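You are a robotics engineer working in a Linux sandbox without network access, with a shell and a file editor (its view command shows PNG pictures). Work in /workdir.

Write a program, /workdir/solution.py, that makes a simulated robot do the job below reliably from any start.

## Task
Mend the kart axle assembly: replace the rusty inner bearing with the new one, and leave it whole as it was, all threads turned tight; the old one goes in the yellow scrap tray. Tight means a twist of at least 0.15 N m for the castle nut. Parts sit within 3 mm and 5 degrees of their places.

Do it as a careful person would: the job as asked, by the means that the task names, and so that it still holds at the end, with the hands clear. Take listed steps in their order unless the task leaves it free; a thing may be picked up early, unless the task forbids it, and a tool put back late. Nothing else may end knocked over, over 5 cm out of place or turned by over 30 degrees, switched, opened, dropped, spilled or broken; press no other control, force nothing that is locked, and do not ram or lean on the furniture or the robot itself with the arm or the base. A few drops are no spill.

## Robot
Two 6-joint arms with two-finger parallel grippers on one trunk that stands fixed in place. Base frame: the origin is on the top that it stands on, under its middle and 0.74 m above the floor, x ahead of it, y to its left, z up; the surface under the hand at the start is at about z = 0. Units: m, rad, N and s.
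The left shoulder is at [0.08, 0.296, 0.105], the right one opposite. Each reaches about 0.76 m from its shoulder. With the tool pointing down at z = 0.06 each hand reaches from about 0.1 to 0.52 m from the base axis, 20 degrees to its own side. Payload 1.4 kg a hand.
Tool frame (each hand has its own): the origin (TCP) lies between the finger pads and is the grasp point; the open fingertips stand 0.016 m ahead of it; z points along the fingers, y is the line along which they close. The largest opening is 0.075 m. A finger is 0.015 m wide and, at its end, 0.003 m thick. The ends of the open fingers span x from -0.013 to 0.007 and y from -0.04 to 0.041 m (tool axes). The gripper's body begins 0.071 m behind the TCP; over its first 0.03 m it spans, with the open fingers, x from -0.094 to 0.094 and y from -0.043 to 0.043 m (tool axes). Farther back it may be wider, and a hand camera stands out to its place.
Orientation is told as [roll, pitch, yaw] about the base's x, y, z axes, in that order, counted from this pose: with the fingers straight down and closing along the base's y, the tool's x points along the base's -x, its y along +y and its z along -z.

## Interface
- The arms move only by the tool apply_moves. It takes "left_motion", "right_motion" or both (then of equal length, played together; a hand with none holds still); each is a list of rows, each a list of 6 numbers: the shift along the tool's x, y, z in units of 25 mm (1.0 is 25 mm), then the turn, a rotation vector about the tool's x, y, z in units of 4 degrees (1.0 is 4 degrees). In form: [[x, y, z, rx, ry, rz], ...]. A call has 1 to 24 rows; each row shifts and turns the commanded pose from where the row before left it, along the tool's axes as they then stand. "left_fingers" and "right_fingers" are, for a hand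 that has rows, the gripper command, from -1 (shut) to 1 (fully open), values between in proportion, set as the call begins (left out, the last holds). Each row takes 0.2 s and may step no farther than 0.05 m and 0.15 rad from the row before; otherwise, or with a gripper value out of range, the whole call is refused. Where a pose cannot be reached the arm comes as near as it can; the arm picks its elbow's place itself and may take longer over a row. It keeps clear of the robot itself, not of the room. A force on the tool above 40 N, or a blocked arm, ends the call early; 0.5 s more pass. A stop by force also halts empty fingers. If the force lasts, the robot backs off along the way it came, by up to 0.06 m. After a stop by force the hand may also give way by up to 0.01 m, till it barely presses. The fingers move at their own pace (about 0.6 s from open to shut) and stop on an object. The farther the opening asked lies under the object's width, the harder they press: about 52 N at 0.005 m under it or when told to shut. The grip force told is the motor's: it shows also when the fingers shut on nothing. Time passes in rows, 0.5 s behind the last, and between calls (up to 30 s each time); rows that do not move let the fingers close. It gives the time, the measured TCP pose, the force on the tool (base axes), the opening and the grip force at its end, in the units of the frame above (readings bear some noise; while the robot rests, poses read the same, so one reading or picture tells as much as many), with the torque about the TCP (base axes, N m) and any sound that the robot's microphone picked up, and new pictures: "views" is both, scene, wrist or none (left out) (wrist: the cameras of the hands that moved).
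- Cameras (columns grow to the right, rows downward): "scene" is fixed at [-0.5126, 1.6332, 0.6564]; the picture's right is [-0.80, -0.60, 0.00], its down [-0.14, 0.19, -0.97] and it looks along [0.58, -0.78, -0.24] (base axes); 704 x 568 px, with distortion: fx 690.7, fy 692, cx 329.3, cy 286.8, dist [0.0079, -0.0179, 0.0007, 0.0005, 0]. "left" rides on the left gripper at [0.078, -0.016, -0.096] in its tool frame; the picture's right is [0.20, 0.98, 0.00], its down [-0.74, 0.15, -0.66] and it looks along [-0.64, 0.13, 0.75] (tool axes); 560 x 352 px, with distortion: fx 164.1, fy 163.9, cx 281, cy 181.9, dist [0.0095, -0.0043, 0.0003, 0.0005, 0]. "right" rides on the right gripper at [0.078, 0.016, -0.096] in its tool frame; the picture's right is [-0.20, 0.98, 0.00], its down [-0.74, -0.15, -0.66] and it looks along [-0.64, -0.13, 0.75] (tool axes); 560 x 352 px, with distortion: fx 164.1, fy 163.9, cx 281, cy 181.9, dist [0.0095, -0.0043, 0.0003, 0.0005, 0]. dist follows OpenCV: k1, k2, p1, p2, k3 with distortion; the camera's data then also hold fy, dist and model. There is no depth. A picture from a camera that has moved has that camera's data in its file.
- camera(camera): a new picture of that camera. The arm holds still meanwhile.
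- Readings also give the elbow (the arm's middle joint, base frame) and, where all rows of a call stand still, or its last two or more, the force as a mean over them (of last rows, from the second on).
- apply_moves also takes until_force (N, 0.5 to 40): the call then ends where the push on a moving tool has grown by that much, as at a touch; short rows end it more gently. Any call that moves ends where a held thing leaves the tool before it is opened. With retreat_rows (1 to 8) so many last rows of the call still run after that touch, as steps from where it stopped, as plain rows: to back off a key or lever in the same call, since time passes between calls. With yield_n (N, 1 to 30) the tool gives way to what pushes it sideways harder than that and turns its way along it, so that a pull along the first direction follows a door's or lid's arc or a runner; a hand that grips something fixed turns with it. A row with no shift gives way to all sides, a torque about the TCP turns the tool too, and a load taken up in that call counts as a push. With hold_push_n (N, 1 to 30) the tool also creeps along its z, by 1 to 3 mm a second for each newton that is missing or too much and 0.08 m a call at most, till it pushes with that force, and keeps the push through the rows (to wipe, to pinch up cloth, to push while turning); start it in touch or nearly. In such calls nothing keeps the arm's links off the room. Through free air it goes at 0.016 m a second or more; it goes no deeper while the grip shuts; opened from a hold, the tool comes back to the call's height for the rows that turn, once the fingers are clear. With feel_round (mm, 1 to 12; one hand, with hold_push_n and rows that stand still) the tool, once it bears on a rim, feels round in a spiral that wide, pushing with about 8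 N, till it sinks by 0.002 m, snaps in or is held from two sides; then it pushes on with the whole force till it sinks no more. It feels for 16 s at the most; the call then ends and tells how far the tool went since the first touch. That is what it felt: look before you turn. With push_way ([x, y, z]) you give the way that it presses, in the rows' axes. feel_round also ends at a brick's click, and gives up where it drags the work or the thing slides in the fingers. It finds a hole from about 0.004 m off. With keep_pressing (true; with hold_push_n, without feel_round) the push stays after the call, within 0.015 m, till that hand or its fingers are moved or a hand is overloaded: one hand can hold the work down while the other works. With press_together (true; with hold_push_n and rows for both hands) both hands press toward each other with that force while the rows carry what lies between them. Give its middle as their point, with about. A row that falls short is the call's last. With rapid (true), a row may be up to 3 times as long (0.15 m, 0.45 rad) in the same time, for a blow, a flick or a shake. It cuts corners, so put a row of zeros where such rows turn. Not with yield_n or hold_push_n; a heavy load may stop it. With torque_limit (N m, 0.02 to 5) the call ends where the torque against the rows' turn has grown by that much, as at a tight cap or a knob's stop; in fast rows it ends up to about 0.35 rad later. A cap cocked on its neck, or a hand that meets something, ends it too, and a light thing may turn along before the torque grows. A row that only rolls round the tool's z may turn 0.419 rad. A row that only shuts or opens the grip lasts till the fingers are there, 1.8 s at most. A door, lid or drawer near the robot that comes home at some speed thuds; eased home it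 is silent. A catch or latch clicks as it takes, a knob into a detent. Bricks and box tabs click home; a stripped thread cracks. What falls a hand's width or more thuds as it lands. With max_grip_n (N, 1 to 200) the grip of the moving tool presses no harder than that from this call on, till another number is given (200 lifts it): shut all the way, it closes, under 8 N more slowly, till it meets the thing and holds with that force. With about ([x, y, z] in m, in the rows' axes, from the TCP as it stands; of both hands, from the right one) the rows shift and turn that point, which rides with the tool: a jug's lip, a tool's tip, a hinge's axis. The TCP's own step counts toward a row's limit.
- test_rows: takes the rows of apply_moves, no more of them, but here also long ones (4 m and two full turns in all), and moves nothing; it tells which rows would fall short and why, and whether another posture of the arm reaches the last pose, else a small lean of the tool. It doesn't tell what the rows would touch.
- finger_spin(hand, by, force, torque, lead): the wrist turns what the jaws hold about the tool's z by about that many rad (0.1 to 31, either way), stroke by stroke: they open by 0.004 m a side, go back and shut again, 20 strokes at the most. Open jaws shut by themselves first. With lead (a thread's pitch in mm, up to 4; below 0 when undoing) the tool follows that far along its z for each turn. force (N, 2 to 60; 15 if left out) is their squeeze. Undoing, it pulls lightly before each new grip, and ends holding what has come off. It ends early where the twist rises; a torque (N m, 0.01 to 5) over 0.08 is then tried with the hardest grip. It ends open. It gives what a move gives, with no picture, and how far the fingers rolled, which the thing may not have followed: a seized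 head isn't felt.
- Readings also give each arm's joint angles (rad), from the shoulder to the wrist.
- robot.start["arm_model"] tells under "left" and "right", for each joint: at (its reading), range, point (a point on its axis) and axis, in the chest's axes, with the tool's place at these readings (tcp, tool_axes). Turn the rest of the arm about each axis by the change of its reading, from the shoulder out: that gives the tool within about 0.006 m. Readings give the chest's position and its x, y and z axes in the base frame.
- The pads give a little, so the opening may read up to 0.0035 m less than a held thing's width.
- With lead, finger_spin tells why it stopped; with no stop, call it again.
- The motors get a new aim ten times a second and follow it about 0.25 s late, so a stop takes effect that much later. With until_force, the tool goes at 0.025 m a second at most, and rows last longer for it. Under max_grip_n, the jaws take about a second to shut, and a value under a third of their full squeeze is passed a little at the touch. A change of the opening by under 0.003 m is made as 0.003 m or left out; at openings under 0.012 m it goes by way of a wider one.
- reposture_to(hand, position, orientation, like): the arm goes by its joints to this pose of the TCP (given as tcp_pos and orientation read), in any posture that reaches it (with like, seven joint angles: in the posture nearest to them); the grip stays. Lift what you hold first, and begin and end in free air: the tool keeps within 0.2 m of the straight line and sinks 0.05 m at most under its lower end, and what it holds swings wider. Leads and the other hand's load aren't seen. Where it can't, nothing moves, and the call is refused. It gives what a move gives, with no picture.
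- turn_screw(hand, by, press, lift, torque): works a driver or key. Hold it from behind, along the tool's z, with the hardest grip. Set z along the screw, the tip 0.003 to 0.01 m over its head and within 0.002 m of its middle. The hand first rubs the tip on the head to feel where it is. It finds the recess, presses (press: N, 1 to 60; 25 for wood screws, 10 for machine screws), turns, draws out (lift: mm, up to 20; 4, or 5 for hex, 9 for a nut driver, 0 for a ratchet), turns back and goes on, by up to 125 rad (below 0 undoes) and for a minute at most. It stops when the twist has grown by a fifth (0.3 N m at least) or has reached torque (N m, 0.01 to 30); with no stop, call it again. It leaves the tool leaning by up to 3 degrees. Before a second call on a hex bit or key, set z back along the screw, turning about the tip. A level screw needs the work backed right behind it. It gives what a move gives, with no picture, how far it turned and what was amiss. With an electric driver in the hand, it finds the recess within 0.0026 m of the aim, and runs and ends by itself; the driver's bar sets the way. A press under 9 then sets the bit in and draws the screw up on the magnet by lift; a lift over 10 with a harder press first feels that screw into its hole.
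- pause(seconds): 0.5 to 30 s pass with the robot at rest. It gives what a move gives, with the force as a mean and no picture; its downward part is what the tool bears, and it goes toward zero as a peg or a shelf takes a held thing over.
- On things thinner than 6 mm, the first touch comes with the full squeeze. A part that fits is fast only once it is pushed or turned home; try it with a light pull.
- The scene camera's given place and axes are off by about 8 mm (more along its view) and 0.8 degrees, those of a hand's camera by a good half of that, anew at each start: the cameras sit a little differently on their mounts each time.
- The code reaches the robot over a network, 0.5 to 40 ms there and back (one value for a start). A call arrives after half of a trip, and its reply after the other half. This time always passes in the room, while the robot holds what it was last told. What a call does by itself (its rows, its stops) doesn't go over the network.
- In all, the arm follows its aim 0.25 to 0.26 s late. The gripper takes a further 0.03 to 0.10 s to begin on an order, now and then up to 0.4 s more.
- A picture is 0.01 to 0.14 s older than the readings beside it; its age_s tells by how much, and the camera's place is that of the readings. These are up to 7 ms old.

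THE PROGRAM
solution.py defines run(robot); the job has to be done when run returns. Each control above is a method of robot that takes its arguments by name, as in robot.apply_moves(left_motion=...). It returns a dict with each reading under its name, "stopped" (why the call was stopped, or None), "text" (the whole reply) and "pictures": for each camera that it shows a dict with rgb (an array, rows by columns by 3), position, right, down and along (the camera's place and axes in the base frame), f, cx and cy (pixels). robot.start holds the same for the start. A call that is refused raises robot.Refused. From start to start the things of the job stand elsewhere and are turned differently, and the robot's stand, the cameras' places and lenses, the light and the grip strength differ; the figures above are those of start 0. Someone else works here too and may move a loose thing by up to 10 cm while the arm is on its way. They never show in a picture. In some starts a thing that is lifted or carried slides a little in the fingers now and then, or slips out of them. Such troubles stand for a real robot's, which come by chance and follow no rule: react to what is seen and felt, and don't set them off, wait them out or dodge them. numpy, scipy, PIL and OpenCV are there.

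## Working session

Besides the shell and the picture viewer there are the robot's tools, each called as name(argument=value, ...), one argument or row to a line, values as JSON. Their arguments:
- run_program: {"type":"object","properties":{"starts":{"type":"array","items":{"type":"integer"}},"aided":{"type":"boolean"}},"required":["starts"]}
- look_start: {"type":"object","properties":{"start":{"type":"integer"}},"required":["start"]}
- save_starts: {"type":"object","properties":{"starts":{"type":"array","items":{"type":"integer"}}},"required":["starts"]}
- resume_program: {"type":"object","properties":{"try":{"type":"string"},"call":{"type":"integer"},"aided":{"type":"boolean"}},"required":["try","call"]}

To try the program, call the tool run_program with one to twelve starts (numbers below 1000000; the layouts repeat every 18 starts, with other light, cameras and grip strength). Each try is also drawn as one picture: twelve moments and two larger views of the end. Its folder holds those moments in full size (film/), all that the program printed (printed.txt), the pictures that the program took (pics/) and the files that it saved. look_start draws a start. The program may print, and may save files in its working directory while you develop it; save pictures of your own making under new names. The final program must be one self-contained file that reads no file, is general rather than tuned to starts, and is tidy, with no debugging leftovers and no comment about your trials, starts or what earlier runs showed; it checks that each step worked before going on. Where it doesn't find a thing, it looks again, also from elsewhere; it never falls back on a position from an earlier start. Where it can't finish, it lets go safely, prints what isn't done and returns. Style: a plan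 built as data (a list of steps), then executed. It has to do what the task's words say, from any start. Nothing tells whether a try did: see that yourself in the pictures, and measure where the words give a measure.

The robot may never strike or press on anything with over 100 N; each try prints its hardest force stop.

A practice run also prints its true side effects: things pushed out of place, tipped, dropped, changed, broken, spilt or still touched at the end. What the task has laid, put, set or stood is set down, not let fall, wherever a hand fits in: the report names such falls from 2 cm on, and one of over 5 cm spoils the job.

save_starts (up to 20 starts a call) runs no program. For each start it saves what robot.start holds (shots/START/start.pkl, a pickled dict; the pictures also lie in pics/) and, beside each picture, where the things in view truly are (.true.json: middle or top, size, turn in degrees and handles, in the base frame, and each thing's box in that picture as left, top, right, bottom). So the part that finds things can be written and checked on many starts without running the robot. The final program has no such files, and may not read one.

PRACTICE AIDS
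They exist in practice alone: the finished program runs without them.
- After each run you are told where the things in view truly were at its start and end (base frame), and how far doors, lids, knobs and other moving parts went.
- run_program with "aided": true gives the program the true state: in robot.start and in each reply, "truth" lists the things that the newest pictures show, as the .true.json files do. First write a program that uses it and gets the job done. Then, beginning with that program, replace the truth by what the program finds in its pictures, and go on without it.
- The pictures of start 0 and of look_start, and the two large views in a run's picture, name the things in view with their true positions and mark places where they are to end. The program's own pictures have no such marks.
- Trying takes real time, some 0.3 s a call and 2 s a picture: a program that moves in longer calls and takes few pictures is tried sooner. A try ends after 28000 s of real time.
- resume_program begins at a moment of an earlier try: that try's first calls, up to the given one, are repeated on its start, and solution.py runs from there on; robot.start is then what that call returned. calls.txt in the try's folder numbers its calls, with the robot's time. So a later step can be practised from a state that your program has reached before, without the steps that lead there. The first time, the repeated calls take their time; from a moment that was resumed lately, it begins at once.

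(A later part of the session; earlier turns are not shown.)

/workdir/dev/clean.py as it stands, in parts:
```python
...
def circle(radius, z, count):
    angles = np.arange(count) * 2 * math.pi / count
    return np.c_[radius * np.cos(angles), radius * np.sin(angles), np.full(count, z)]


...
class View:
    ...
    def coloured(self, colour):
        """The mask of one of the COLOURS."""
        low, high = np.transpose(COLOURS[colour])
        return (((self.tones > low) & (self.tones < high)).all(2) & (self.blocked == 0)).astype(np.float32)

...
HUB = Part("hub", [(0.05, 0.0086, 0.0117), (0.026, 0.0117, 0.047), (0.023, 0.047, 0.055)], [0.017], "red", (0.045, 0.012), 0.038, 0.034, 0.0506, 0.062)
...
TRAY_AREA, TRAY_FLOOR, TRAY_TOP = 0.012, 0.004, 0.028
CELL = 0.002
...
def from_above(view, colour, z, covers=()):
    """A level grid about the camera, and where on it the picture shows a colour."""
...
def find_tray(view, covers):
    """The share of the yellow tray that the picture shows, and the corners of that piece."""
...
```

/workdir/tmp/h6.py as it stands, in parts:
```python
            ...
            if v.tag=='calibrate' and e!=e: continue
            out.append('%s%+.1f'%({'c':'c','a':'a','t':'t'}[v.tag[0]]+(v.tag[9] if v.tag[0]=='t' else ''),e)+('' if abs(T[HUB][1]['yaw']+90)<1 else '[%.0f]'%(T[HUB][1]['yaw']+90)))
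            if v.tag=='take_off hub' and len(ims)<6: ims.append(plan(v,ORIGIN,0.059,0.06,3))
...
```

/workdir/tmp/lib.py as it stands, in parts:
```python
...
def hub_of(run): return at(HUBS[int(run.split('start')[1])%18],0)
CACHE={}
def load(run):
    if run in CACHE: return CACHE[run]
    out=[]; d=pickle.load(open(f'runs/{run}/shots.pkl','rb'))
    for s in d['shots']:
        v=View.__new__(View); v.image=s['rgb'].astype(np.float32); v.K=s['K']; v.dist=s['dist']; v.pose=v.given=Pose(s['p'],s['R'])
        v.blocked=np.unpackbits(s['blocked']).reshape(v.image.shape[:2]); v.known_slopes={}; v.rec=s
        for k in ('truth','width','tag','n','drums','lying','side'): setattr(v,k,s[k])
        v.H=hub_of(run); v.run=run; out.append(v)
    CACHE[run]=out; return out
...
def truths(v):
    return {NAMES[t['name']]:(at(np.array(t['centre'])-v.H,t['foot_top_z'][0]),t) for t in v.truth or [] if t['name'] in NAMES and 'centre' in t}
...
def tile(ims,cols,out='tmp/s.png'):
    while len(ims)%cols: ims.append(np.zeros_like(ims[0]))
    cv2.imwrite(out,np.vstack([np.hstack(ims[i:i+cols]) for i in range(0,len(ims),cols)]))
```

View /workdir/tmp/s.png

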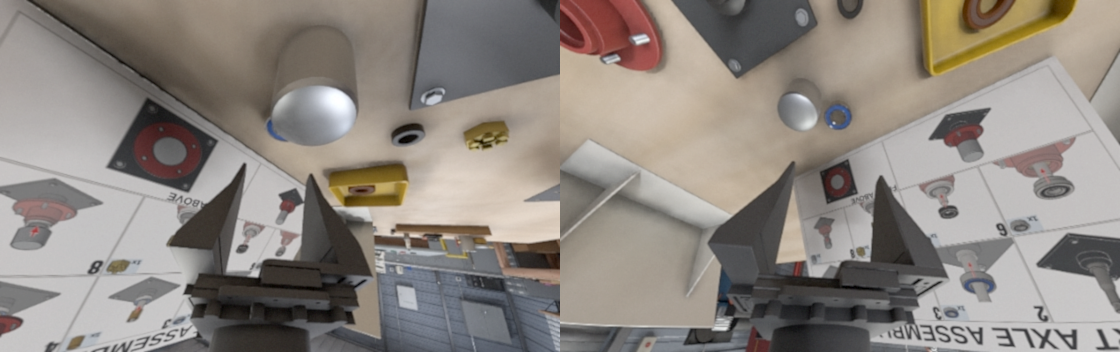

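```bash
cd /workdir && sed -i "s/{'c':'c','a':'a','t':'t'}\[v.tag\[0\]\]/v.tag[0]/" tmp/h6.py && python3 tmp/h6.py; cat > tmp/h7.py <<'EOF'
import sys; exec(open('tmp/lib.py').read())
for run in sys.argv[1:]:
    last=None
    for v in load(run):
        T=truths(v)
        if HUB in T:
            cur=(np.round(T[HUB][0]*1000).tolist(),round(T[HUB][1]['yaw']))
            if cur!=last: print(run,v.n,v.tag,cur)
            last=cur
    CACHE.clear()
EOF
python3 tmp/h7.py 019_start3 019_start15; sed -n '/set_aside outer/,/set_aside spacer/p' runs/019_start3/trace.txt | cut -c1-170 | head -60
```

```text
019_start0 c+15.0 c+14.5 c+15.0 c+1.0 c-1.0 c+0.0 c+3.0 c-2.0 c+1.0 c+0.0 td-0.5 tc+0.0 tc-1.0 to+0.5 th+0.5 a+0.0[-1] a-0.5[-1] a+0.0[-1] a+2.0[-1] a-0.5[-1]
019_start3 c+30.0 c-15.5 c+30.5 c+1.5 c+0.0 c-1.5 c-1.0 c-6.5 c+1.0 c+1.0 td+0.5 tc+0.0 tc+0.5 to+0.0 th+0.0[-18] a-0.5[-18] a+0.5[-18] a+2.5[-18] a-1.0[-18] a+0.5[-18]
019_start5 c+18.0 c+19.0 c+19.0 c+0.0 c+0.5 c-2.5 c+0.0 c+1.0 c+0.0 c+0.0 td+0.5 tc+0.5 tc+0.0 to+0.0 r+0.5[-1] to+1.0[-1] r+0.5[-1] to+0.5[-1] r+0.0[-1] to+0.0[-1] th-0.5[1] a+0.5 a+1.0[-1] a+1.0[-1] r+0.0[-1] r+0.0[-1] a-1.5[-1] a+0.0[-1]
019_start7 c-4.5 c-4.0 c-4.0 c+0.0 c+0.0 c+0.5 c+1.5 c+8.0 c-1.0 c-1.5 td+1.0 tc+0.5 tc-1.0 to-1.0 th+0.0 a-0.5 a-2.0 a-1.0 a-0.5 a-1.5
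019_start8 c-11.0 c+5.5 c-12.0 c+0.0 c-0.5 c-0.5 c+2.0 c+0.0 c+0.0 c+0.0 td-0.5 tc+0.0 tc+0.0 to+0.0 th-0.5[3] a-1.0[3] a+0.0[3] a-1.5[3] r+0.5[3] a+0.0[3] a-0.5[3]
019_start9 c+15.0 c+15.0 c+14.5 c-0.5 c+0.0 c-1.0 c+0.0 c+4.0 c-1.0 c-0.5 td+0.0 tc+0.0 tc+0.0 to+0.5 th+0.0[1] a-0.5[2] a+0.5[1] a+0.0[1] a-1.0[1] a+0.0[1]
019_start10 c+9.0 c+13.0 c+11.5 c+1.0 c-0.5 c-0.5 c+3.0 c-0.5 c+0.5 c-0.5 td-0.5 tc+0.5 tc+0.0 to+0.0 th+0.0 a+0.0[-1] a-0.5[-1] a-0.5[-1] a+0.5[-1] a+0.0[-2]
019_start12 c+17.0 c+17.0 c+17.0 c-0.5 c-0.5 c-1.5 c+0.0 c+3.0 c-1.0 c+0.0 td-0.5 tc+0.5 tc+0.0 to-0.5 r-1.0 to-1.0 r-1.0 to-0.5 th-1.0[8]
019_start13 c+3.0 c+1.0 c+1.5 c+0.5 c+0.0 c-0.5 c+1.5 c-2.5 c+0.0 c+0.5 td+0.0 tc+1.0 tc+0.0 to+1.5 th+0.5 a-1.5[1] a+0.0[1] a+0.5[1] a+0.5[1] a+0.0[1]
019_start15 c+1.5 c+2.5 c-9.0 c-0.5 c+0.5 c-1.0 c+0.5 c+2.0 c+0.5 c+0.0 td+0.0 tc+0.0 tc+0.5 to+0.5 th+0.0[-9] a+0.5[-8] a+0.0[-8] a+0.0[-8] r+0.0[-8] a+0.5[-8] a+0.0[-8]
019_start16 c+12.0 c+4.0 c+4.0 c+0.0 c+0.0 c+0.0 c+2.5 c-4.5 c+1.0 c+0.0 td+0.0 tc+0.0 tc+0.0 to-0.5 th-0.5[5]
019_start17 c-5.0 c-3.0 c-3.0 c+0.0 c+0.0 c-2.0 c+0.0 c+0.5 c-0.5 c+0.5 td+0.5 tc+0.0 tc+0.0 to+0.5 th+0.5 a+0.0[1] a+0.5[1] a+0.5[1] a-0.5[1] a+0.5[1]
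019_start3 6  ([0.0, 0.0, 38.0], -90)
019_start3 48 park/off ([0.0, -1.0, 38.0], -90)
019_start3 204 park/off ([0.0, 0.0, 38.0], -108)
019_start3 229 park/off ([0.0, -2.0, 139.0], -108)
019_start3 242 park ([103.0, -184.0, 0.0], -161)
019_start3 406 pick_up hub/lifted ([95.0, -184.0, 12.0], -161)
019_start3 408 held ([1.0, -4.0, 145.0], -109)
019_start3 436 after ([0.0, 0.0, 38.0], -108)
019_start15 6  ([0.0, 0.0, 38.0], -90)
019_start15 47 park/off ([-1.0, 1.0, 38.0], -90)
019_start15 223 park/off ([0.0, 0.0, 38.0], -99)
019_start15 251 park/off ([-2.0, 2.0, 136.0], -99)
019_start15 263 park ([-144.0, -100.0, 0.0], -127)
019_start15 453 pick_up hub/lifted ([-145.0, -93.0, 12.0], -127)
019_start15 455 held ([-2.0, -1.0, 140.0], -99)
019_start15 483 after ([0.0, 0.0, 38.0], -98)
# ===== set_aside outer bearing
# > take_off outer bearing
190 r 306.7 at [  2.   -0.6 168.8] [66.7 17.5] lag [1.9 1.5 0. ] [ 0.3 -0.1  0.1] F [1.5, 1.3, 1.3] Tz 0.02 w 53.6 rows 12 
191 r picture
#   stand share 0.9
192 r 308.1 at [ -0.1  -0.8 130.6] [66.7 16.9] lag [ 0.7  0.9 -0.2] [-0.2  0.3 -0.2] F [2.2, 2.0, 1.5] Tz 0.04 w 53.6 rows 4 
193 r 308.8 at [ -1.4  -2.7 125.1] [66.9 17.1] lag [-0.2 -0.3 -0.6] [-0.2  0.3 -0.1] F [1.3, 4.6, 1.7] Tz -0.05 w 53.6 rows 1 
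194 r 309.5 at [ -1.5  -1.9 125.3] [67.  17.2] lag [-0.8 -0.2  0.4] [-0.2  0.3  0.1] F [0.6, 1.9, 1.4] Tz -0.01 w 53.6 rows 1 
195 r 310.4 at [ -1.3  -1.3 120.9] [67.1 17.3] lag [-0.6  0.3  1. ] [-0.1  0.3  0.1] F [2.4, 1.0, 1.5] Tz 0.02 w 53.6 rows 2 
196 r 311.4 at [ -1.   -1.6 114.8] [67.2 17.3] lag [-0.1  0.   0.7] [-0.1  0.3  0.1] F [1.8, 2.2, 0.5] Tz -0.03 w 53.6 rows 2 
197 r 312.3 at [ -0.9  -1.5 110.5] [67.3 17.3] lag [-0.6  0.3  1.1] [-0.1  0.2  0.4] F [0.3, 1.6, 1.6] Tz 0.02 w 53.6 rows 2 
#   = lower P[ -0.7  -1.7 111.2][66.8 17.2] -> -0.0007
198 r 313.0 at [ -0.9  -1.5 110.5] [67.1 17.3] lag [-0.6  0.5  0.6] [-0.   0.2  0.5] F [-0.2, 0.1, 1.2] Tz 0.01 w 53.6 rows 1 
199 r 313.8 at [ -0.2  -2.3 110.6] [66.6 17.2] lag [-0.2 -0.   0.2] [-0.1 -0.   0.3] F [-1.8, -2.4, -1.9] Tz 0.03 w 53.6 rows 1 
200 r 314.5 at [ -0.5  -2.1 110.5] [66.5 17.3] lag [-1.   0.  -0.4] [-0.  -0.2  0.1] F [1.0, -1.3, -1.7] Tz 0.07 w 53.6 rows 1 
201 r 315.2 at [ -1.5  -1.8 110.5] [66.9 17.3] lag [-0.3 -0.7 -1. ] [ 0.1 -0.1 -0.1] F [-1.3, -1.8, -1.3] Tz -0.06 w 53.6 rows 1 
202 r 316.6 at [ -1.1  -0.1 112.3] [66.9 17.7] lag [0.1 1.  0.9] [ 0.5 -0.1 -0. ] F [0.9, 0.0, -0.5] Tz 0.02 w 37.8 rows 1 
203 r 319.1 at [ -1.2  -1.2 172.3] [67.  17.3] lag [-1.1 -1.1 -2.1] [-0.4  0.1  0.1] F [-0.6, -1.9, -3.2] Tz 0.02 w 37.8 rows 10 
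# > park 
204 r picture
#   = is_allowed P[ 19.6 119.7  87.3][36.9 17.7] P[ 19.6 119.7  27.3][36.9 17.7] -> True
#   = free_spot  -> ([ 20. 120.   0.],0.6442)
205 r 322.8 at [ 19.7 118.7  64.1] [36.9 17.9] lag [-1.1 -0.5  4.6] [0.4 0.1 0.2] F [-0.1, -2.7, 0.1] Tz 0.02 w 37.8 rows 13 
# >> set_down [ 20. 120.   0.] 0.6442
206 r 323.7 at [ 18.6 119.5  51.2] [36.9 17.8] lag [-0.8 -0.3  3.7] [ 0.2  0.1 -0. ] F [-0.2, 1.8, 0.8] Tz 0.06 w 37.8 rows 2 
207 r 324.5 at [ 18.8 119.1  45.9] [36.8 17.6] lag [-1.5 -0.7  3.1] [ 0.2  0.2 -0.1] F [-0.1, -0.1, 0.1] Tz 0.01 w 37.8 rows 1 
208 r 325.4 at [ 18.8 119.4  40.7] [36.9 17.7] lag [-1.5 -0.4  3.4] [ 0.4  0.2 -0.1] F [0.3, 0.1, 1.1] Tz 0.01 w 37.8 rows 2 
209 r 326.3 at [ 19.3 119.6  34.2] [36.9 17.7] lag [-1.5 -0.4  2.9] [ 0.4  0.2 -0.1] F [-0.2, 0.9, 0.9] Tz 0.0 w 37.8 rows 2 
210 r 327.2 at [ 19.3 120.2  28.9] [36.9 17.7] lag [-0.8 -0.1  3.6] [ 0.3  0.1 -0.2] F [-0.6, -0.2, 1.2] Tz -0.04 w 37.8 rows 2 
211 r 328.1 at [ 19.3 120.6  25.6] [36.9 17.8] lag [-1.3  0.6  6.4] [ 0.4  0.  -0.2] F [0.1, 0.5, 3.9] Tz -0.06 w 37.8 rows 2 
212 r 329.1 at [ 19.5 120.3  25.5] [36.8 18. ] lag [-1.5  0.9 12.2] [ 0.7  0.  -0.1] F [0.5, 4.4, 9.0] Tz -0.06 w 37.8 rows 2 
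213 r 329.8 at [ 19.6 120.4  26. ] [36.9 18.1] lag [-1.7  1.4  0.6] [ 0.7 -0.  -0.1] F [0.1, 0.4, 1.1] Tz -0.02 w 37.8 rows 1 
#   = lower P[ 19.6 119.7  17.3][36.9 17.7] -> 0.0082
214 r 330.7 at [ 19.4 119.2  25.9] [36.8 17.7] lag [-1.9  0.2  0.4] [ 0.3  0.1 -0.2] F [-1.6, -1.5, 0.8] Tz -0.02 w 54.0 rows 1 
215 r 332.1 at [ 18.8 117.9  66.3] [36.9 17. ] lag [-1.9 -0.6 -6.8] [-0.7  0.4 -0. ] F [-0.2, -0.1, -2.7] Tz -0.05 w 54.0 rows 4 
#   = set_down [ 20. 120.   0.] 0.6442 -> [ 20.1 120.9  -1.3]
216 r picture
#   find outer bearing view 216 hint [ 20.1 120.9   0. ] -> [ 20.3 120.2   0. ] 0.85
# ===== set_aside hub
# > take_off hub
217 r 335.4 at [ -2.1   0.7 169.3] [66.9 17.6] lag [-1.2  2.5  0.5] [ 0.3 -0.4  0. ] F [-0.1, 2.1, 1.7] Tz 0.0 w 61.9 rows 12 
218 r picture
#   stand share 0.94
219 r 337.0 at [ -1.8  -1.7 124.2] [66.9 16.9] lag [-0.9  0.1  1.2] [-0.4 -0.2  0.1] F [0.3, 2.6, 1.4] Tz -0.03 w 61.9 rows 5 
220 r 337.8 at [ -1.3  -0.9 117.4] [66.9 17.1] lag [-1.4  0.8  0.8] [-0.3  0.   0.2] F [3.1, 3.9, 2.8] Tz 0.03 w 61.9 rows 1 
221 r 338.5 at [ -0.5  -1.7 116.7] [66.8 17.1] lag [-1.   0.6  1.1] [-0.4  0.1  0.2] F [0.7, 2.8, 1.3] Tz -0.02 w 61.9 rows 1 
222 r 339.5 at [  0.   -2.3 110. ] [66.7 17. ] lag [-1.   0.3 -0.2] [-0.4  0.2  0.2] F [0.1, 2.7, 1.2] Tz -0.03 w 61.9 rows 2 
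223 r 340.4 at [  0.   -1.1 104.5] [66.8 17.3] lag [-0.7  1.2  0.4] [-0.2  0.   0.3] F [0.3, 0.4, 1.4] Tz 0.02 w 61.9 rows 2 
224 r 341.3 at [-0.8 -1.6 99. ] [66.8 17.3] lag [-0.6  0.8  0.9] [-0.2  0.1  0.1] F [1.6, 1.1, 1.9] Tz 0.06 w 61.9 rows 2 
225 r 342.2 at [-0.4 -2.1 93.4] [66.7 17.3] lag [-0.1  0.3  1.2] [-0.2  0.1  0. ] F [2.1, 2.2, 2.6] Tz 0.02 w 61.9 rows 2 
226 r 343.1 at [-0.6 -1.5 88.8] [66.7 17.5] lag [-0.3  0.7  1.9] [-0.  -0.   0.1] F [0.8, 1.2, 1.5] Tz 0.01 w 61.9 rows 2 
#   = lower P[-0.7 -1.7 89.2][66.8 17.2] -> -0.0004
227 r 344.6 at [-1.1 -0.9 88.9] [66.8 17.6] lag [-0.3  1.1  2. ] [0.2 0.1 0. ] F [0.8, 1.8, 2.5] Tz -0.01 w 51.1 rows 1 
228 r 348.3 at [ -3.4  -4.4 191.8] [66.9 16.1] lag [-2.9 -2.8 -6.4] [-1.6  0.8  0.2] F [-0.1, -3.5, -6.4] Tz 0.03 w 51.1 rows 16 
# > park 
229 r picture
#   = is_allowed P[  98.8 -180.3  110.9][14.2 17.6] P[  98.8 -180.3   50.9][14.2 17.6] -> True
#   = free_spot  -> ([ 100. -180.    0.],0.2471)
230 r 353.6 at [  94.  -180.5   85. ] [14.4 16.2] lag [-4.6 -0.2 -2.5] [-0.5  1.3  0.3] F [-0.1, 0.2, -2.2] Tz -0.01 w 51.1 rows 20 
# >> set_down [ 100. -180.    0.] 0.2471
```

```bash
cd /workdir && cat > tmp/h8.py <<'EOF'
import glob,os,sys; exec(open('tmp/lib.py').read())
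runs=sorted((os.path.basename(p) for p in glob.glob('runs/019_*')),key=lambda r:int(r.split('start')[1]))
def find_tray2(view, covers):
    shadows = []
    for z in (0.002, TRAY_TOP):
        points, mask = from_above(view, "yellow", z, covers)
        mask = np.uint8((mask > 0.5) & (np.linalg.norm(points, axis=2) < 0.45))
        count, labels, stats, _ = cv2.connectedComponentsWithStats(cv2.morphologyEx(mask, cv2.MORPH_OPEN, np.ones((3, 3))))
        if count < 2:
            return 0.0, None, None
        shadows.append(cv2.convexHull(np.float32(points[labels == 1 + stats[1:, cv2.CC_STAT_AREA].argmax()][:, :2])))
    area, shared = cv2.intersectConvexConvex(*shadows)
    if area < 0.002: return 0.0, None, None
    box = cv2.minAreaRect(shared)
    return area / TRAY_AREA, np.c_[cv2.boxPoints(box), np.zeros(4)], box
res=[]
for run in runs:
    out=[]
    for v in load(run):
        if not (v.tag=='calibrate' and v.n>18 or v.tag=='' and v.n>40): continue
        t=[t for t in v.truth or [] if t['name']=='yellow scrap tray']
        covers=[d for d in v.drums if abs(d[2]-0.04)>1e-6]
        s0,c0=find_tray(v,covers); s,c,box=find_tray2(v,covers)
        T=np.array(t[0]['centre'][:2])-v.H[:2] if t else np.array([.105,.22])
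        if c is not None:
            e=(c.mean(0)[:2]-T)*1000; e0=(c0.mean(0)[:2]-T)*1000
            res.append((s,np.hypot(*e),s0,np.hypot(*e0),v.tag==''))
            if v.tag=='' or s>0.8: out.append(f"{'S' if v.tag=='' else 'c'}{s:.2f}({e[0]:.0f},{e[1]:.0f}){min(box[1])*1000:.0f}x{max(box[1])*1000:.0f}")
    print(run[4:],*out); CACHE.clear()
res=np.array(res)
for lo,hi in ((0.3,.5),(.5,.6),(.6,.7),(.7,.8),(.8,.9),(.9,1.0),(1,1.2),(1.2,3)):
    k=(res[:,0]>lo)&(res[:,0]<=hi); k0=(res[:,2]>lo)&(res[:,2]<=hi)
    print(lo,hi,k.sum(),k.any() and np.round(np.percentile(res[k,1],[50,100]),1),'old',k0.sum(),k0.any() and np.round(np.percentile(res[k0,3],[50,100]),1))
EOF
python3 tmp/h8.py
```

```text
Traceback (most recent call last):
  File "/workdir/tmp/h8.py", line 24, in <module>
    T=np.array(t[0]['centre'][:2])-v.H[:2] if t else np.array([.105,.22])
               ~~~~^^^^^^^^^^
KeyError: 'centre'
```

```bash
cd /workdir && sed -i "s/if t\['name'\]=='yellow scrap tray'\]/if t['name']=='yellow scrap tray' and 'centre' in t]/" tmp/h8.py && python3 tmp/h8.py
```

```text
start0 c0.82(2,1)94x108 S0.67(3,2)94x116 S0.94(4,6)98x120
start3 c0.85(3,3)94x114 c0.89(-9,-16)80x140 S0.72(-1,-4)90x110 S0.78(-3,-5)90x106
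start5 c0.86(0,0)92x114 c0.83(2,1)92x114 c0.91(3,-1)94x118 S0.88(1,-1)92x118 S0.92(3,0)94x118
start7 c1.27(16,21)122x152 c0.82(5,-0)92x112 c1.29(19,21)126x156 S0.67(-0,2)94x114 S0.87(-1,3)94x116
start8 c0.87(2,3)96x112 S0.88(1,1)94x116 S1.82(27,-5)148x154
start9 c0.83(2,2)94x116 c0.87(2,1)94x114 c0.92(3,1)94x118 S1.53(22,-4)138x142 S1.77(27,-1)144x152
start10 c1.08(11,10)110x124 S1.45(19,21)126x152 S0.87(2,3)94x116
start12 c0.86(2,2)94x114 c0.94(4,-1)100x118 c1.45(21,9)130x138 S0.89(2,-0)94x116 S0.91(1,-2)94x118
start13 c0.87(1,4)94x114 S0.90(1,-0)94x118 S0.86(3,0)92x118
start15 c0.85(1,0)94x116 c0.85(2,1)94x112 c0.92(1,-2)94x118 c0.91(3,1)94x118 S0.86(-1,-1)94x114 S0.89(0,-3)94x116
start16 c0.86(2,1)94x112 S1.52(15,21)124x156 S0.89(2,1)98x114
start17 c1.00(13,8)120x130 c0.81(2,2)90x112 c0.91(2,0)94x118 c0.89(3,2)94x114 S0.98(-9,-2)114x118 S0.37(1,-30)62x92 S0.88(0,-1)92x116 S0.86(2,-1)91x118
0.3 0.5 9 [26. 44.] old 5 [44.6 47.4]
0.5 0.6 7 [ 4.5 14.3] old 4 [16.9 34.5]
0.6 0.7 10 [ 3.9 13. ] old 4 [21.5 37.4]
0.7 0.8 8 [ 5.6 40.2] old 6 [20.9 32.3]
0.8 0.9 27 [ 2.3 18.3] old 8 [ 6.8 31.3]
0.9 1.0 11 [2.9 9.3] old 10 [ 8.  31.7]
1 1.2 2 [15.  15.7] old 34 [ 7.9 26.2]
1.2 3 8 [26.8 28. ] old 16 [ 7.8 16.8]
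```

```bash
cd /workdir && cat >> tmp/h8.py <<'EOF'
ims=[]
for run in ('019_start8','019_start9','019_start16','019_start17'):
    for v in load(run):
        if v.tag=='' and v.n>40 and len(ims)<8:
            im=bgr(v); m=v.coloured('yellow')>0; e=cv2.morphologyEx(np.uint8(m),cv2.MORPH_GRADIENT,np.ones((2,2)))>0; im[e]=(255,0,255); im[v.blocked>0]//=2; ims.append(cv2.resize(im,None,fx=0.8,fy=0.8))
tile(ims,2)
EOF
python3 tmp/h8.py >/dev/null
```

```text
(no output)
```

View /workdir/tmp/s.png

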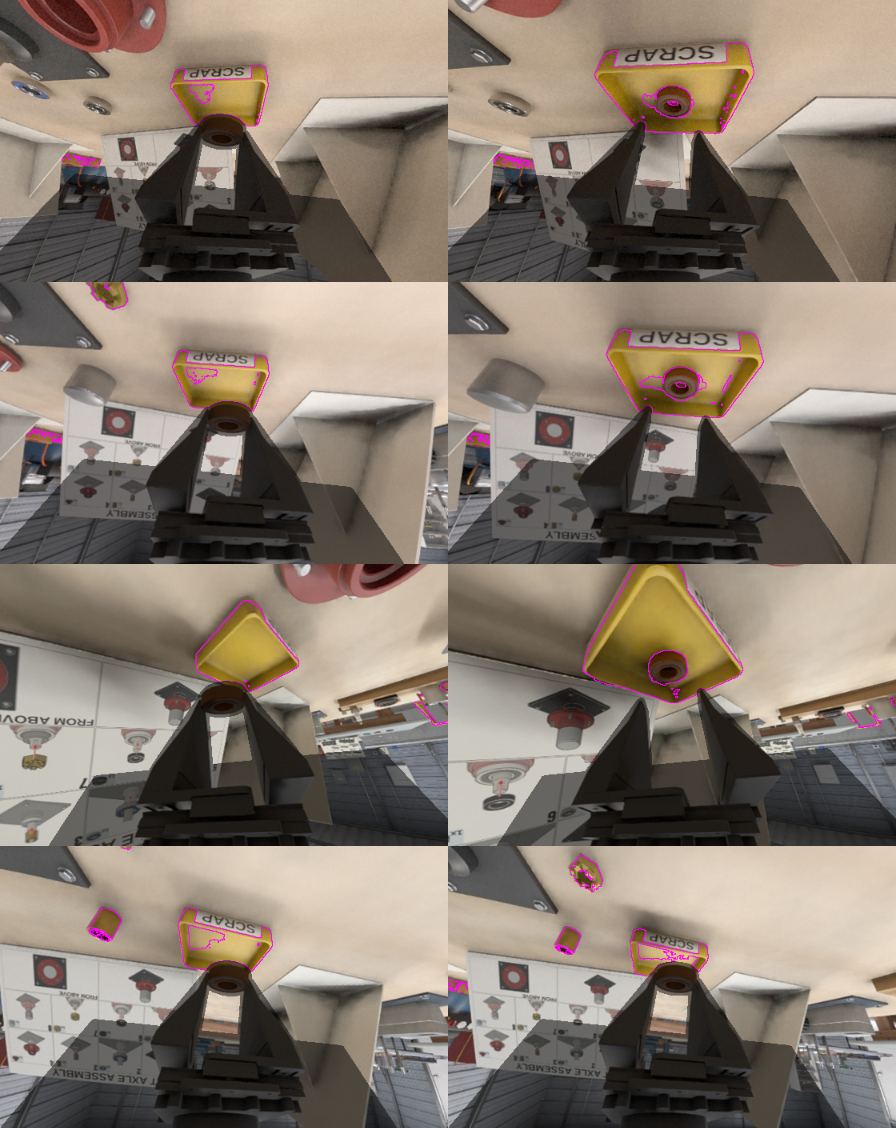

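```bash
cd /workdir && python3 - <<'EOF'
s=open('tmp/h8.py').read()
a=s.index('def find_tray2'); b=s.index('res=[]')
s=s[:a]+'''def find_tray2(view, covers):
    shadows = []
    for z in (0.002, TRAY_TOP):
        points, mask = from_above(view, "yellow", z, covers)
        mask = np.uint8((mask > 0.5) & (np.linalg.norm(points, axis=2) < 0.45))
        count, labels, stats, _ = cv2.connectedComponentsWithStats(cv2.morphologyEx(mask, cv2.MORPH_CLOSE, np.ones((5, 5))))
        if count < 2:
            return 0.0, None, None
        patch = np.uint8(labels == 1 + stats[1:, cv2.CC_STAT_AREA].argmax())
        shadows.append(cv2.fillConvexPoly(patch, cv2.convexHull(cv2.findNonZero(patch)), 1))
    shared = points[(shadows[0] & shadows[1]) > 0]
    if len(shared) < 300: return 0.0, None, None
    box = cv2.minAreaRect(np.float32(shared[:, :2]))
    return len(shared)*CELL**2 / TRAY_AREA, np.c_[cv2.boxPoints(box), np.zeros(4)], box
'''+s[b:s.index('ims=[]')]
open('tmp/h8.py','w').write(s)
EOF
python3 tmp/h8.py
```

```text
start0 c0.81(3,2)94x112 c0.88(3,1)96x112 c0.80(2,1)94x114 S0.81(3,2)94x120 S0.99(4,6)98x120
start3 c0.92(4,2)96x116 c0.82(5,3)94x116 S0.77(-0,-4)92x110 S0.83(-3,-4)90x108
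start5 c0.93(1,1)94x116 c0.89(1,1)94x114 c0.98(3,-2)98x120 c0.95(3,2)94x118 S0.94(2,-1)94x118 S0.97(3,0)98x118
start7 c0.84(3,3)96x116 c0.87(5,1)92x114 c0.82(2,1)96x116 S0.84(-0,1)94x116 S0.94(-1,2)94x118
start8 c0.93(2,3)96x116 S0.95(-0,1)96x120 S0.96(1,1)96x118
start9 c0.89(1,1)96x118 c0.91(2,1)94x114 c0.96(2,1)96x118 S0.93(0,-0)94x118 S0.96(1,-0)96x118
start10 S0.84(2,-0)96x114 S0.91(2,3)94x116
start12 c0.92(2,2)94x114 c0.99(3,-1)100x120 c0.98(3,0)98x120 S0.95(1,-1)96x118 S0.96(2,-2)96x118
start13 c0.94(1,3)98x116 S0.95(0,-0)96x118 S0.96(1,1)96x118
start15 c0.91(2,0)96x116 c0.92(2,2)94x114 c0.95(1,-2)94x118 c0.97(2,1)96x118 S0.92(-1,-2)94x116 S0.93(0,-3)94x116
start16 c0.91(1,2)96x114 S0.91(1,0)96x114 S0.93(2,2)98x116
start17 c0.92(1,1)94x114 c0.90(2,1)94x114 c0.96(3,-1)96x120 c0.94(2,1)96x116 S0.86(1,-2)94x118 S0.73(1,-3)96x116 S0.94(0,-1)96x116 S0.95(1,-1)96x118
0.3 0.5 6 [30.4 42.7] old 6 [44.8 49.9]
0.5 0.6 4 [ 8.6 28.8] old 4 [16.9 34.5]
0.6 0.7 10 [ 5.5 11.8] old 4 [21.5 37.4]
0.7 0.8 11 [ 3.9 12.9] old 6 [20.9 32.3]
0.8 0.9 14 [2.9 6. ] old 8 [ 6.8 31.3]
0.9 1.0 39 [2.2 7.2] old 10 [ 8.  31.7]
1 1.2 0 False old 34 [ 7.9 26.2]
1.2 3 0 False old 16 [ 7.8 16.8]
```

```bash
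cd /workdir && cat > tmp/bare2.py <<'EOF'
import glob,os,sys; exec(open('tmp/lib.py').read())
from scipy.ndimage import distance_transform_edt
runs=sorted((os.path.basename(p) for p in glob.glob('runs/019_*')),key=lambda r:int(r.split('start')[1]))
ims=[]
for run in runs:
    d=pickle.load(open(f'runs/{run}/shots.pkl','rb')); bare=d['bare'].reshape(71,71)
    hh=distance_transform_edt(bare<-0.5)*0.01*3
    im=np.zeros((71,71,3),np.uint8); im[bare>0]=(170,200,220); im[bare==0]=(120,120,120); im[bare<0]=(0,0,0)
    im[...,2][hh>0]=np.clip(80+hh[hh>0]*700,0,255)
    im=cv2.resize(np.ascontiguousarray(im.transpose(1,0,2)[::-1,::-1]),None,fx=4,fy=4,interpolation=0)
    H=hub_of(run); P=lambda p:(int(142-p[1]*400),int(142-p[0]*400))
    for t in d['shots'][0]['truth']+d['shots'][3]['truth']+d['shots'][6]['truth']:
        if 'leaflet' in t['name'] and 'centre' in t: cv2.circle(im,P(np.array(t['centre'])-H),4,(0,255,0),-1)
    for y in (-.3,0,.3): cv2.circle(im,P(np.array([.06*(y!=0),y,0])-H),18,(255,0,0),1)
    cv2.putText(im,run[9:],(5,15),0,0.5,(0,255,255)); ims.append(im)
tile(ims,4)
EOF
python3 tmp/bare2.py
```

```text
(no output)
```

View /workdir/tmp/s.png

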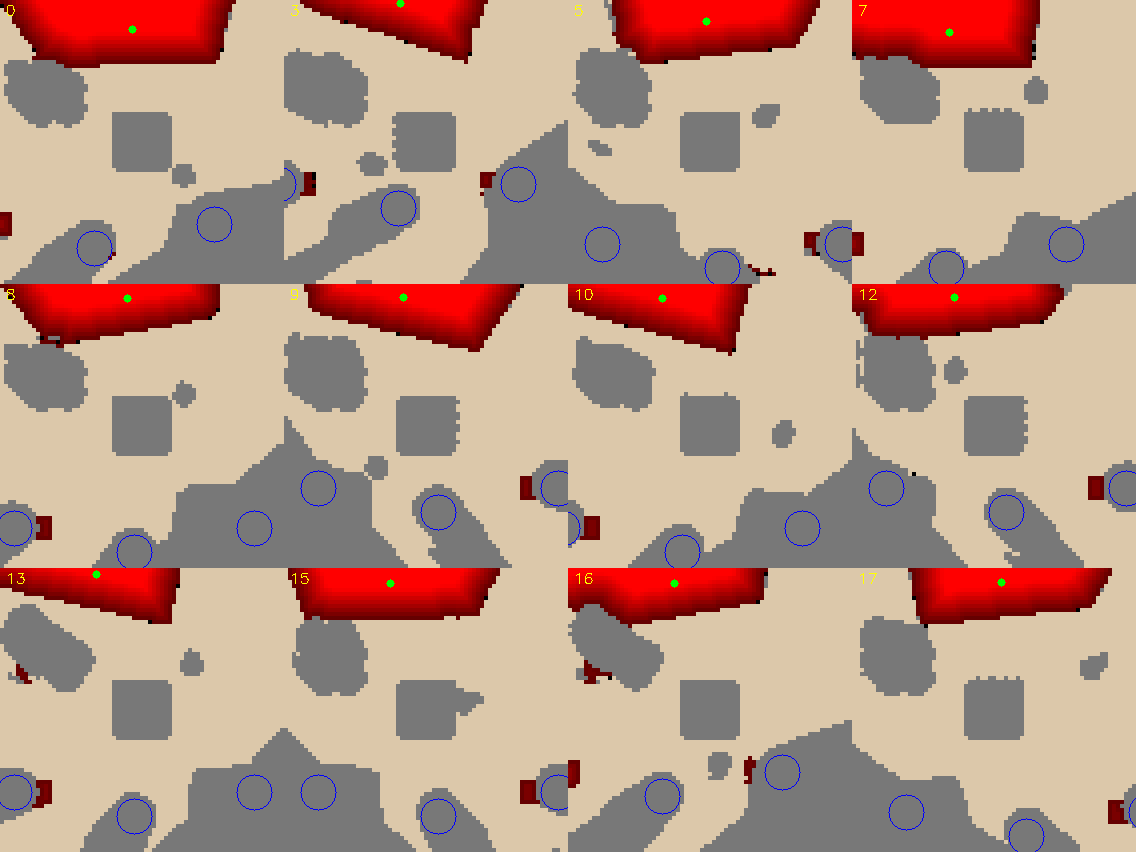

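```bash
cd /workdir && python3 tmp/summ.py $(cd runs; ls -d 018_* 019_*) | grep -E "^(mount|press|screw)" | sed -E 's/ +#[0-9]+ *[0-9]+s//; s/f\([^)]*\)[0-9.]*//g; s/f-//g' | sort | awk '{k=$1" "$2; $1="";$2=""; a[k]=a[k]" |"$0} END{for(k in a) print k": "a[k]}' | sed -E 's/bearing|nut|cap//g; s/ +/ /g' | cut -c1-900; grep -h "reach" runs/019_*/trace.txt | sed -E 's/.*rows/rows/' | cut -c1-150 | sort | uniq -c | sort -rn | head
```

```text
screw castle: | L5.6 L11.1 L11.1 L11.4 L11.3 L11.3 L6.2 STOP#971 TT | L6.0 L10.5 L5.1 STOP#636 TT | L6.2 L10.7 L5.3 STOP#680 TT | L6.3 L10.1 L10.1 L10.5 L10.5 L10.3 L10.7 L10.5 L10.4 L10.4 L10.3 L10.5 !!#695'the castle does not go on') spot([ -60. -100. 0.],0.7465) L8.6 L6.0 L5.4 STOP#868 TT | L6.5 L5.3 STOP#912 TT | L7.8 L11.6 L11.4 L11.9 L6.3 STOP#672 TT | L8.2 L9.6 L15.0 L14.9 L14.9 L14.9 L15.1 L14.9 L15.1 L14.9 L15.3 L14.7 !!#731'the castle does not go on') spot([-60. 100. 0.],-0.8829) L14.5 L8.0 L5.9 STOP#883 TT | L8.3 L11.0 L6.1 STOP#720 TT | L8.5 L11.1 L10.8 L11.2 L10.8 L11.0 L10.5 L10.9 L5.7 STOP#722 TT | L8.9 L11.2 L11.2 L6.6 STOP#697 TT | L9.1 L6.2 STOP#735 TT | L9.2 L11.6 L11.4 L11.6 L6.4 STOP#692 TT | L9.9 L12.3 L12.0 L12.6 L12.1 L12.6 L12.1 L12.5 L12.4 L12.0 L12.2 L12.4 !!#728'the castle does not go on') spot([ 0. 120. 0.],-0.5227) L12.5 L9.6 L12.2 L12.2 L12.5 L12.1 L12.1 L1
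mount new: | !!#365'the new could not be approached') REACH#366 !!#386'the new could not be approached') REACH#387 f(-0.5,-0.5 | L3.5 STOP#398 !!#398'the new slipped out of the fingers') L3.8 L6.8 | L4.6 L6.3 | L5.4 L4.8 | L6.0 L5.9 | L6.2 L5.4 | L6.3 L5.4 | L6.3 L5.8 | L6.7 L6.8 | L6.8 L6.6 | L6.9 L6.4 | L7.3 L5.9 | L7.8 L7.7 | L9.0 L6.8 | s1.0 s1.0 s0.9 s0.97 s0.96 s0.98 s1.0 L7.4 L6.0 | s1.0 s1.0 s0.98 s1.0 s0.94 s1.0 s1.0 !!#336'the new could not be approached') REACH#337 !!#352'the new could not be approached') !!#369'the new could not be approached') REACH#370 !!#385'the new could not be approached') !!#402'the new could not be approached')
mount outer: | L-0.2 L7.8 | L-0.5 L7.6 | L-0.8 L7.3 | L-0.9 L8.6 | L-1.0 L47.1 L46.9 L7.9 | L-1.1 !!#451'the fingers missed the outer ') L0.1 L6.3 | L-1.1 L6.2 | L-1.2 L7.3 | L-1.3 STOP#495 !!#495'the outer slipped out of the fingers L0.5 L6.3 | L-1.4 L7.5 | L-1.4 L8.3 | L-1.7 L7.8 | L-2.2 L8.6 | L0.4 L6.7
mount hub: | L-0.1 L5.3 | L-0.1 L6.0 | L-0.2 L7.6 | L-0.3 L5.2 | L-0.4 L4.2 | L-0.5 L4.9 | L-0.6 L3.7 | L-1.0 L3.9 | L-1.1 L6.1 | L-1.6 L7.6 | L-2.1 L42.7 L42.7 L6.4 | L-2.8 L5.0 | L-3.2 L4.1 | L0.5 L4.3
mount spacer: | L0.4 L3.6 | L-0.2 L6.2 | L-0.7 L5.1 | L-0.7 L5.7 | L-0.7 L6.6 | L-0.8 L6.2 | L-1.3 L6.8 | L-1.4 L4.8 | L-1.5 !!#382'the fingers missed the spacer') s1.0 s1.0 s0.94 s0.91 s0.97 s0.98 s1.0 L0.1 L6.2 | L-1.5 L6.7 | L-1.6 L5.5 | L-1.7 L5.7 | L0.2 L6.3 | L0.3 L5.3
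press dust: | L-0.1 L6.1 SNAP L4.9 | L-0.3 L5.0 SNAP L3.7 | L-0.3 L6.9 SNAP L5.6 | L-0.4 L6.8 SNAP L6.0 | L-0.6 L5.8 SNAP L4.5 | L-1.2 L12.7 L12.7 L6.6 SNAP L5.5 | L-1.2 L6.8 SNAP L5.9 | L-1.3 L7.3 SNAP L5.7 | L-1.5 L6.6 SNAP L3.4 | L-1.6 L6.8 SNAP L4.4 | L-1.8 L6.2 SNAP L5.1 | L-2.1 L6.8 SNAP L6.0 | L-2.2 L6.8 SNAP L5.1
mount collar: | L6.2 L6.1 | L6.4 L6.5 | L6.4 L7.5 | L7.1 L6.2 | L7.1 L7.0 | L7.5 L6.1 | L7.5 L6.4 | L7.6 L6.9 | L8.3 L7.0 | L8.4 L6.2 | L8.7 L7.3 | L9.2 L7.8 | L9.5 L7.7 | !!#611'no hand has room for the collar') !!#612'no hand has room for the collar') !!#613'no hand has room for the collar') !!#614'no hand has room for the collar') !!#615'no hand has room for the collar')
      2 rows 3 left hand out of reach, approached as far as the arm can: row 3 (row 3: joint 4 at its end (1 is at the shoulder); short by 0.008 m and 0.0 rad
      2 rows 3 left hand out of reach, approached as far as the arm can: row 2 (row 2: joint 4 at its end (1 is at the shoulder); short by 0.016 m and 0.0 rad
      1 rows 3 left hand out of reach, approached as far as the arm can: row 3 (row 3: joint 4 at its end (1 is at the shoulder); short by 0.015 m and 0.0 rad
      1 rows 3 left hand out of reach, approached as far as the arm can: row 3 (row 3: joint 4 at its end (1 is at the shoulder); short by 0.013 m and 0.0 rad
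      1 rows 3 left hand out of reach, approached as far as the arm can: row 3 (row 3: joint 4 at its end (1 is at the shoulder); short by 0.009 m and 0.0 rad
      1 rows 3 left hand out of reach, approached as far as the arm can: row 2 (row 2: joint 4 at its end (1 is at the shoulder); short by 0.012 m and 0.0 rad
```

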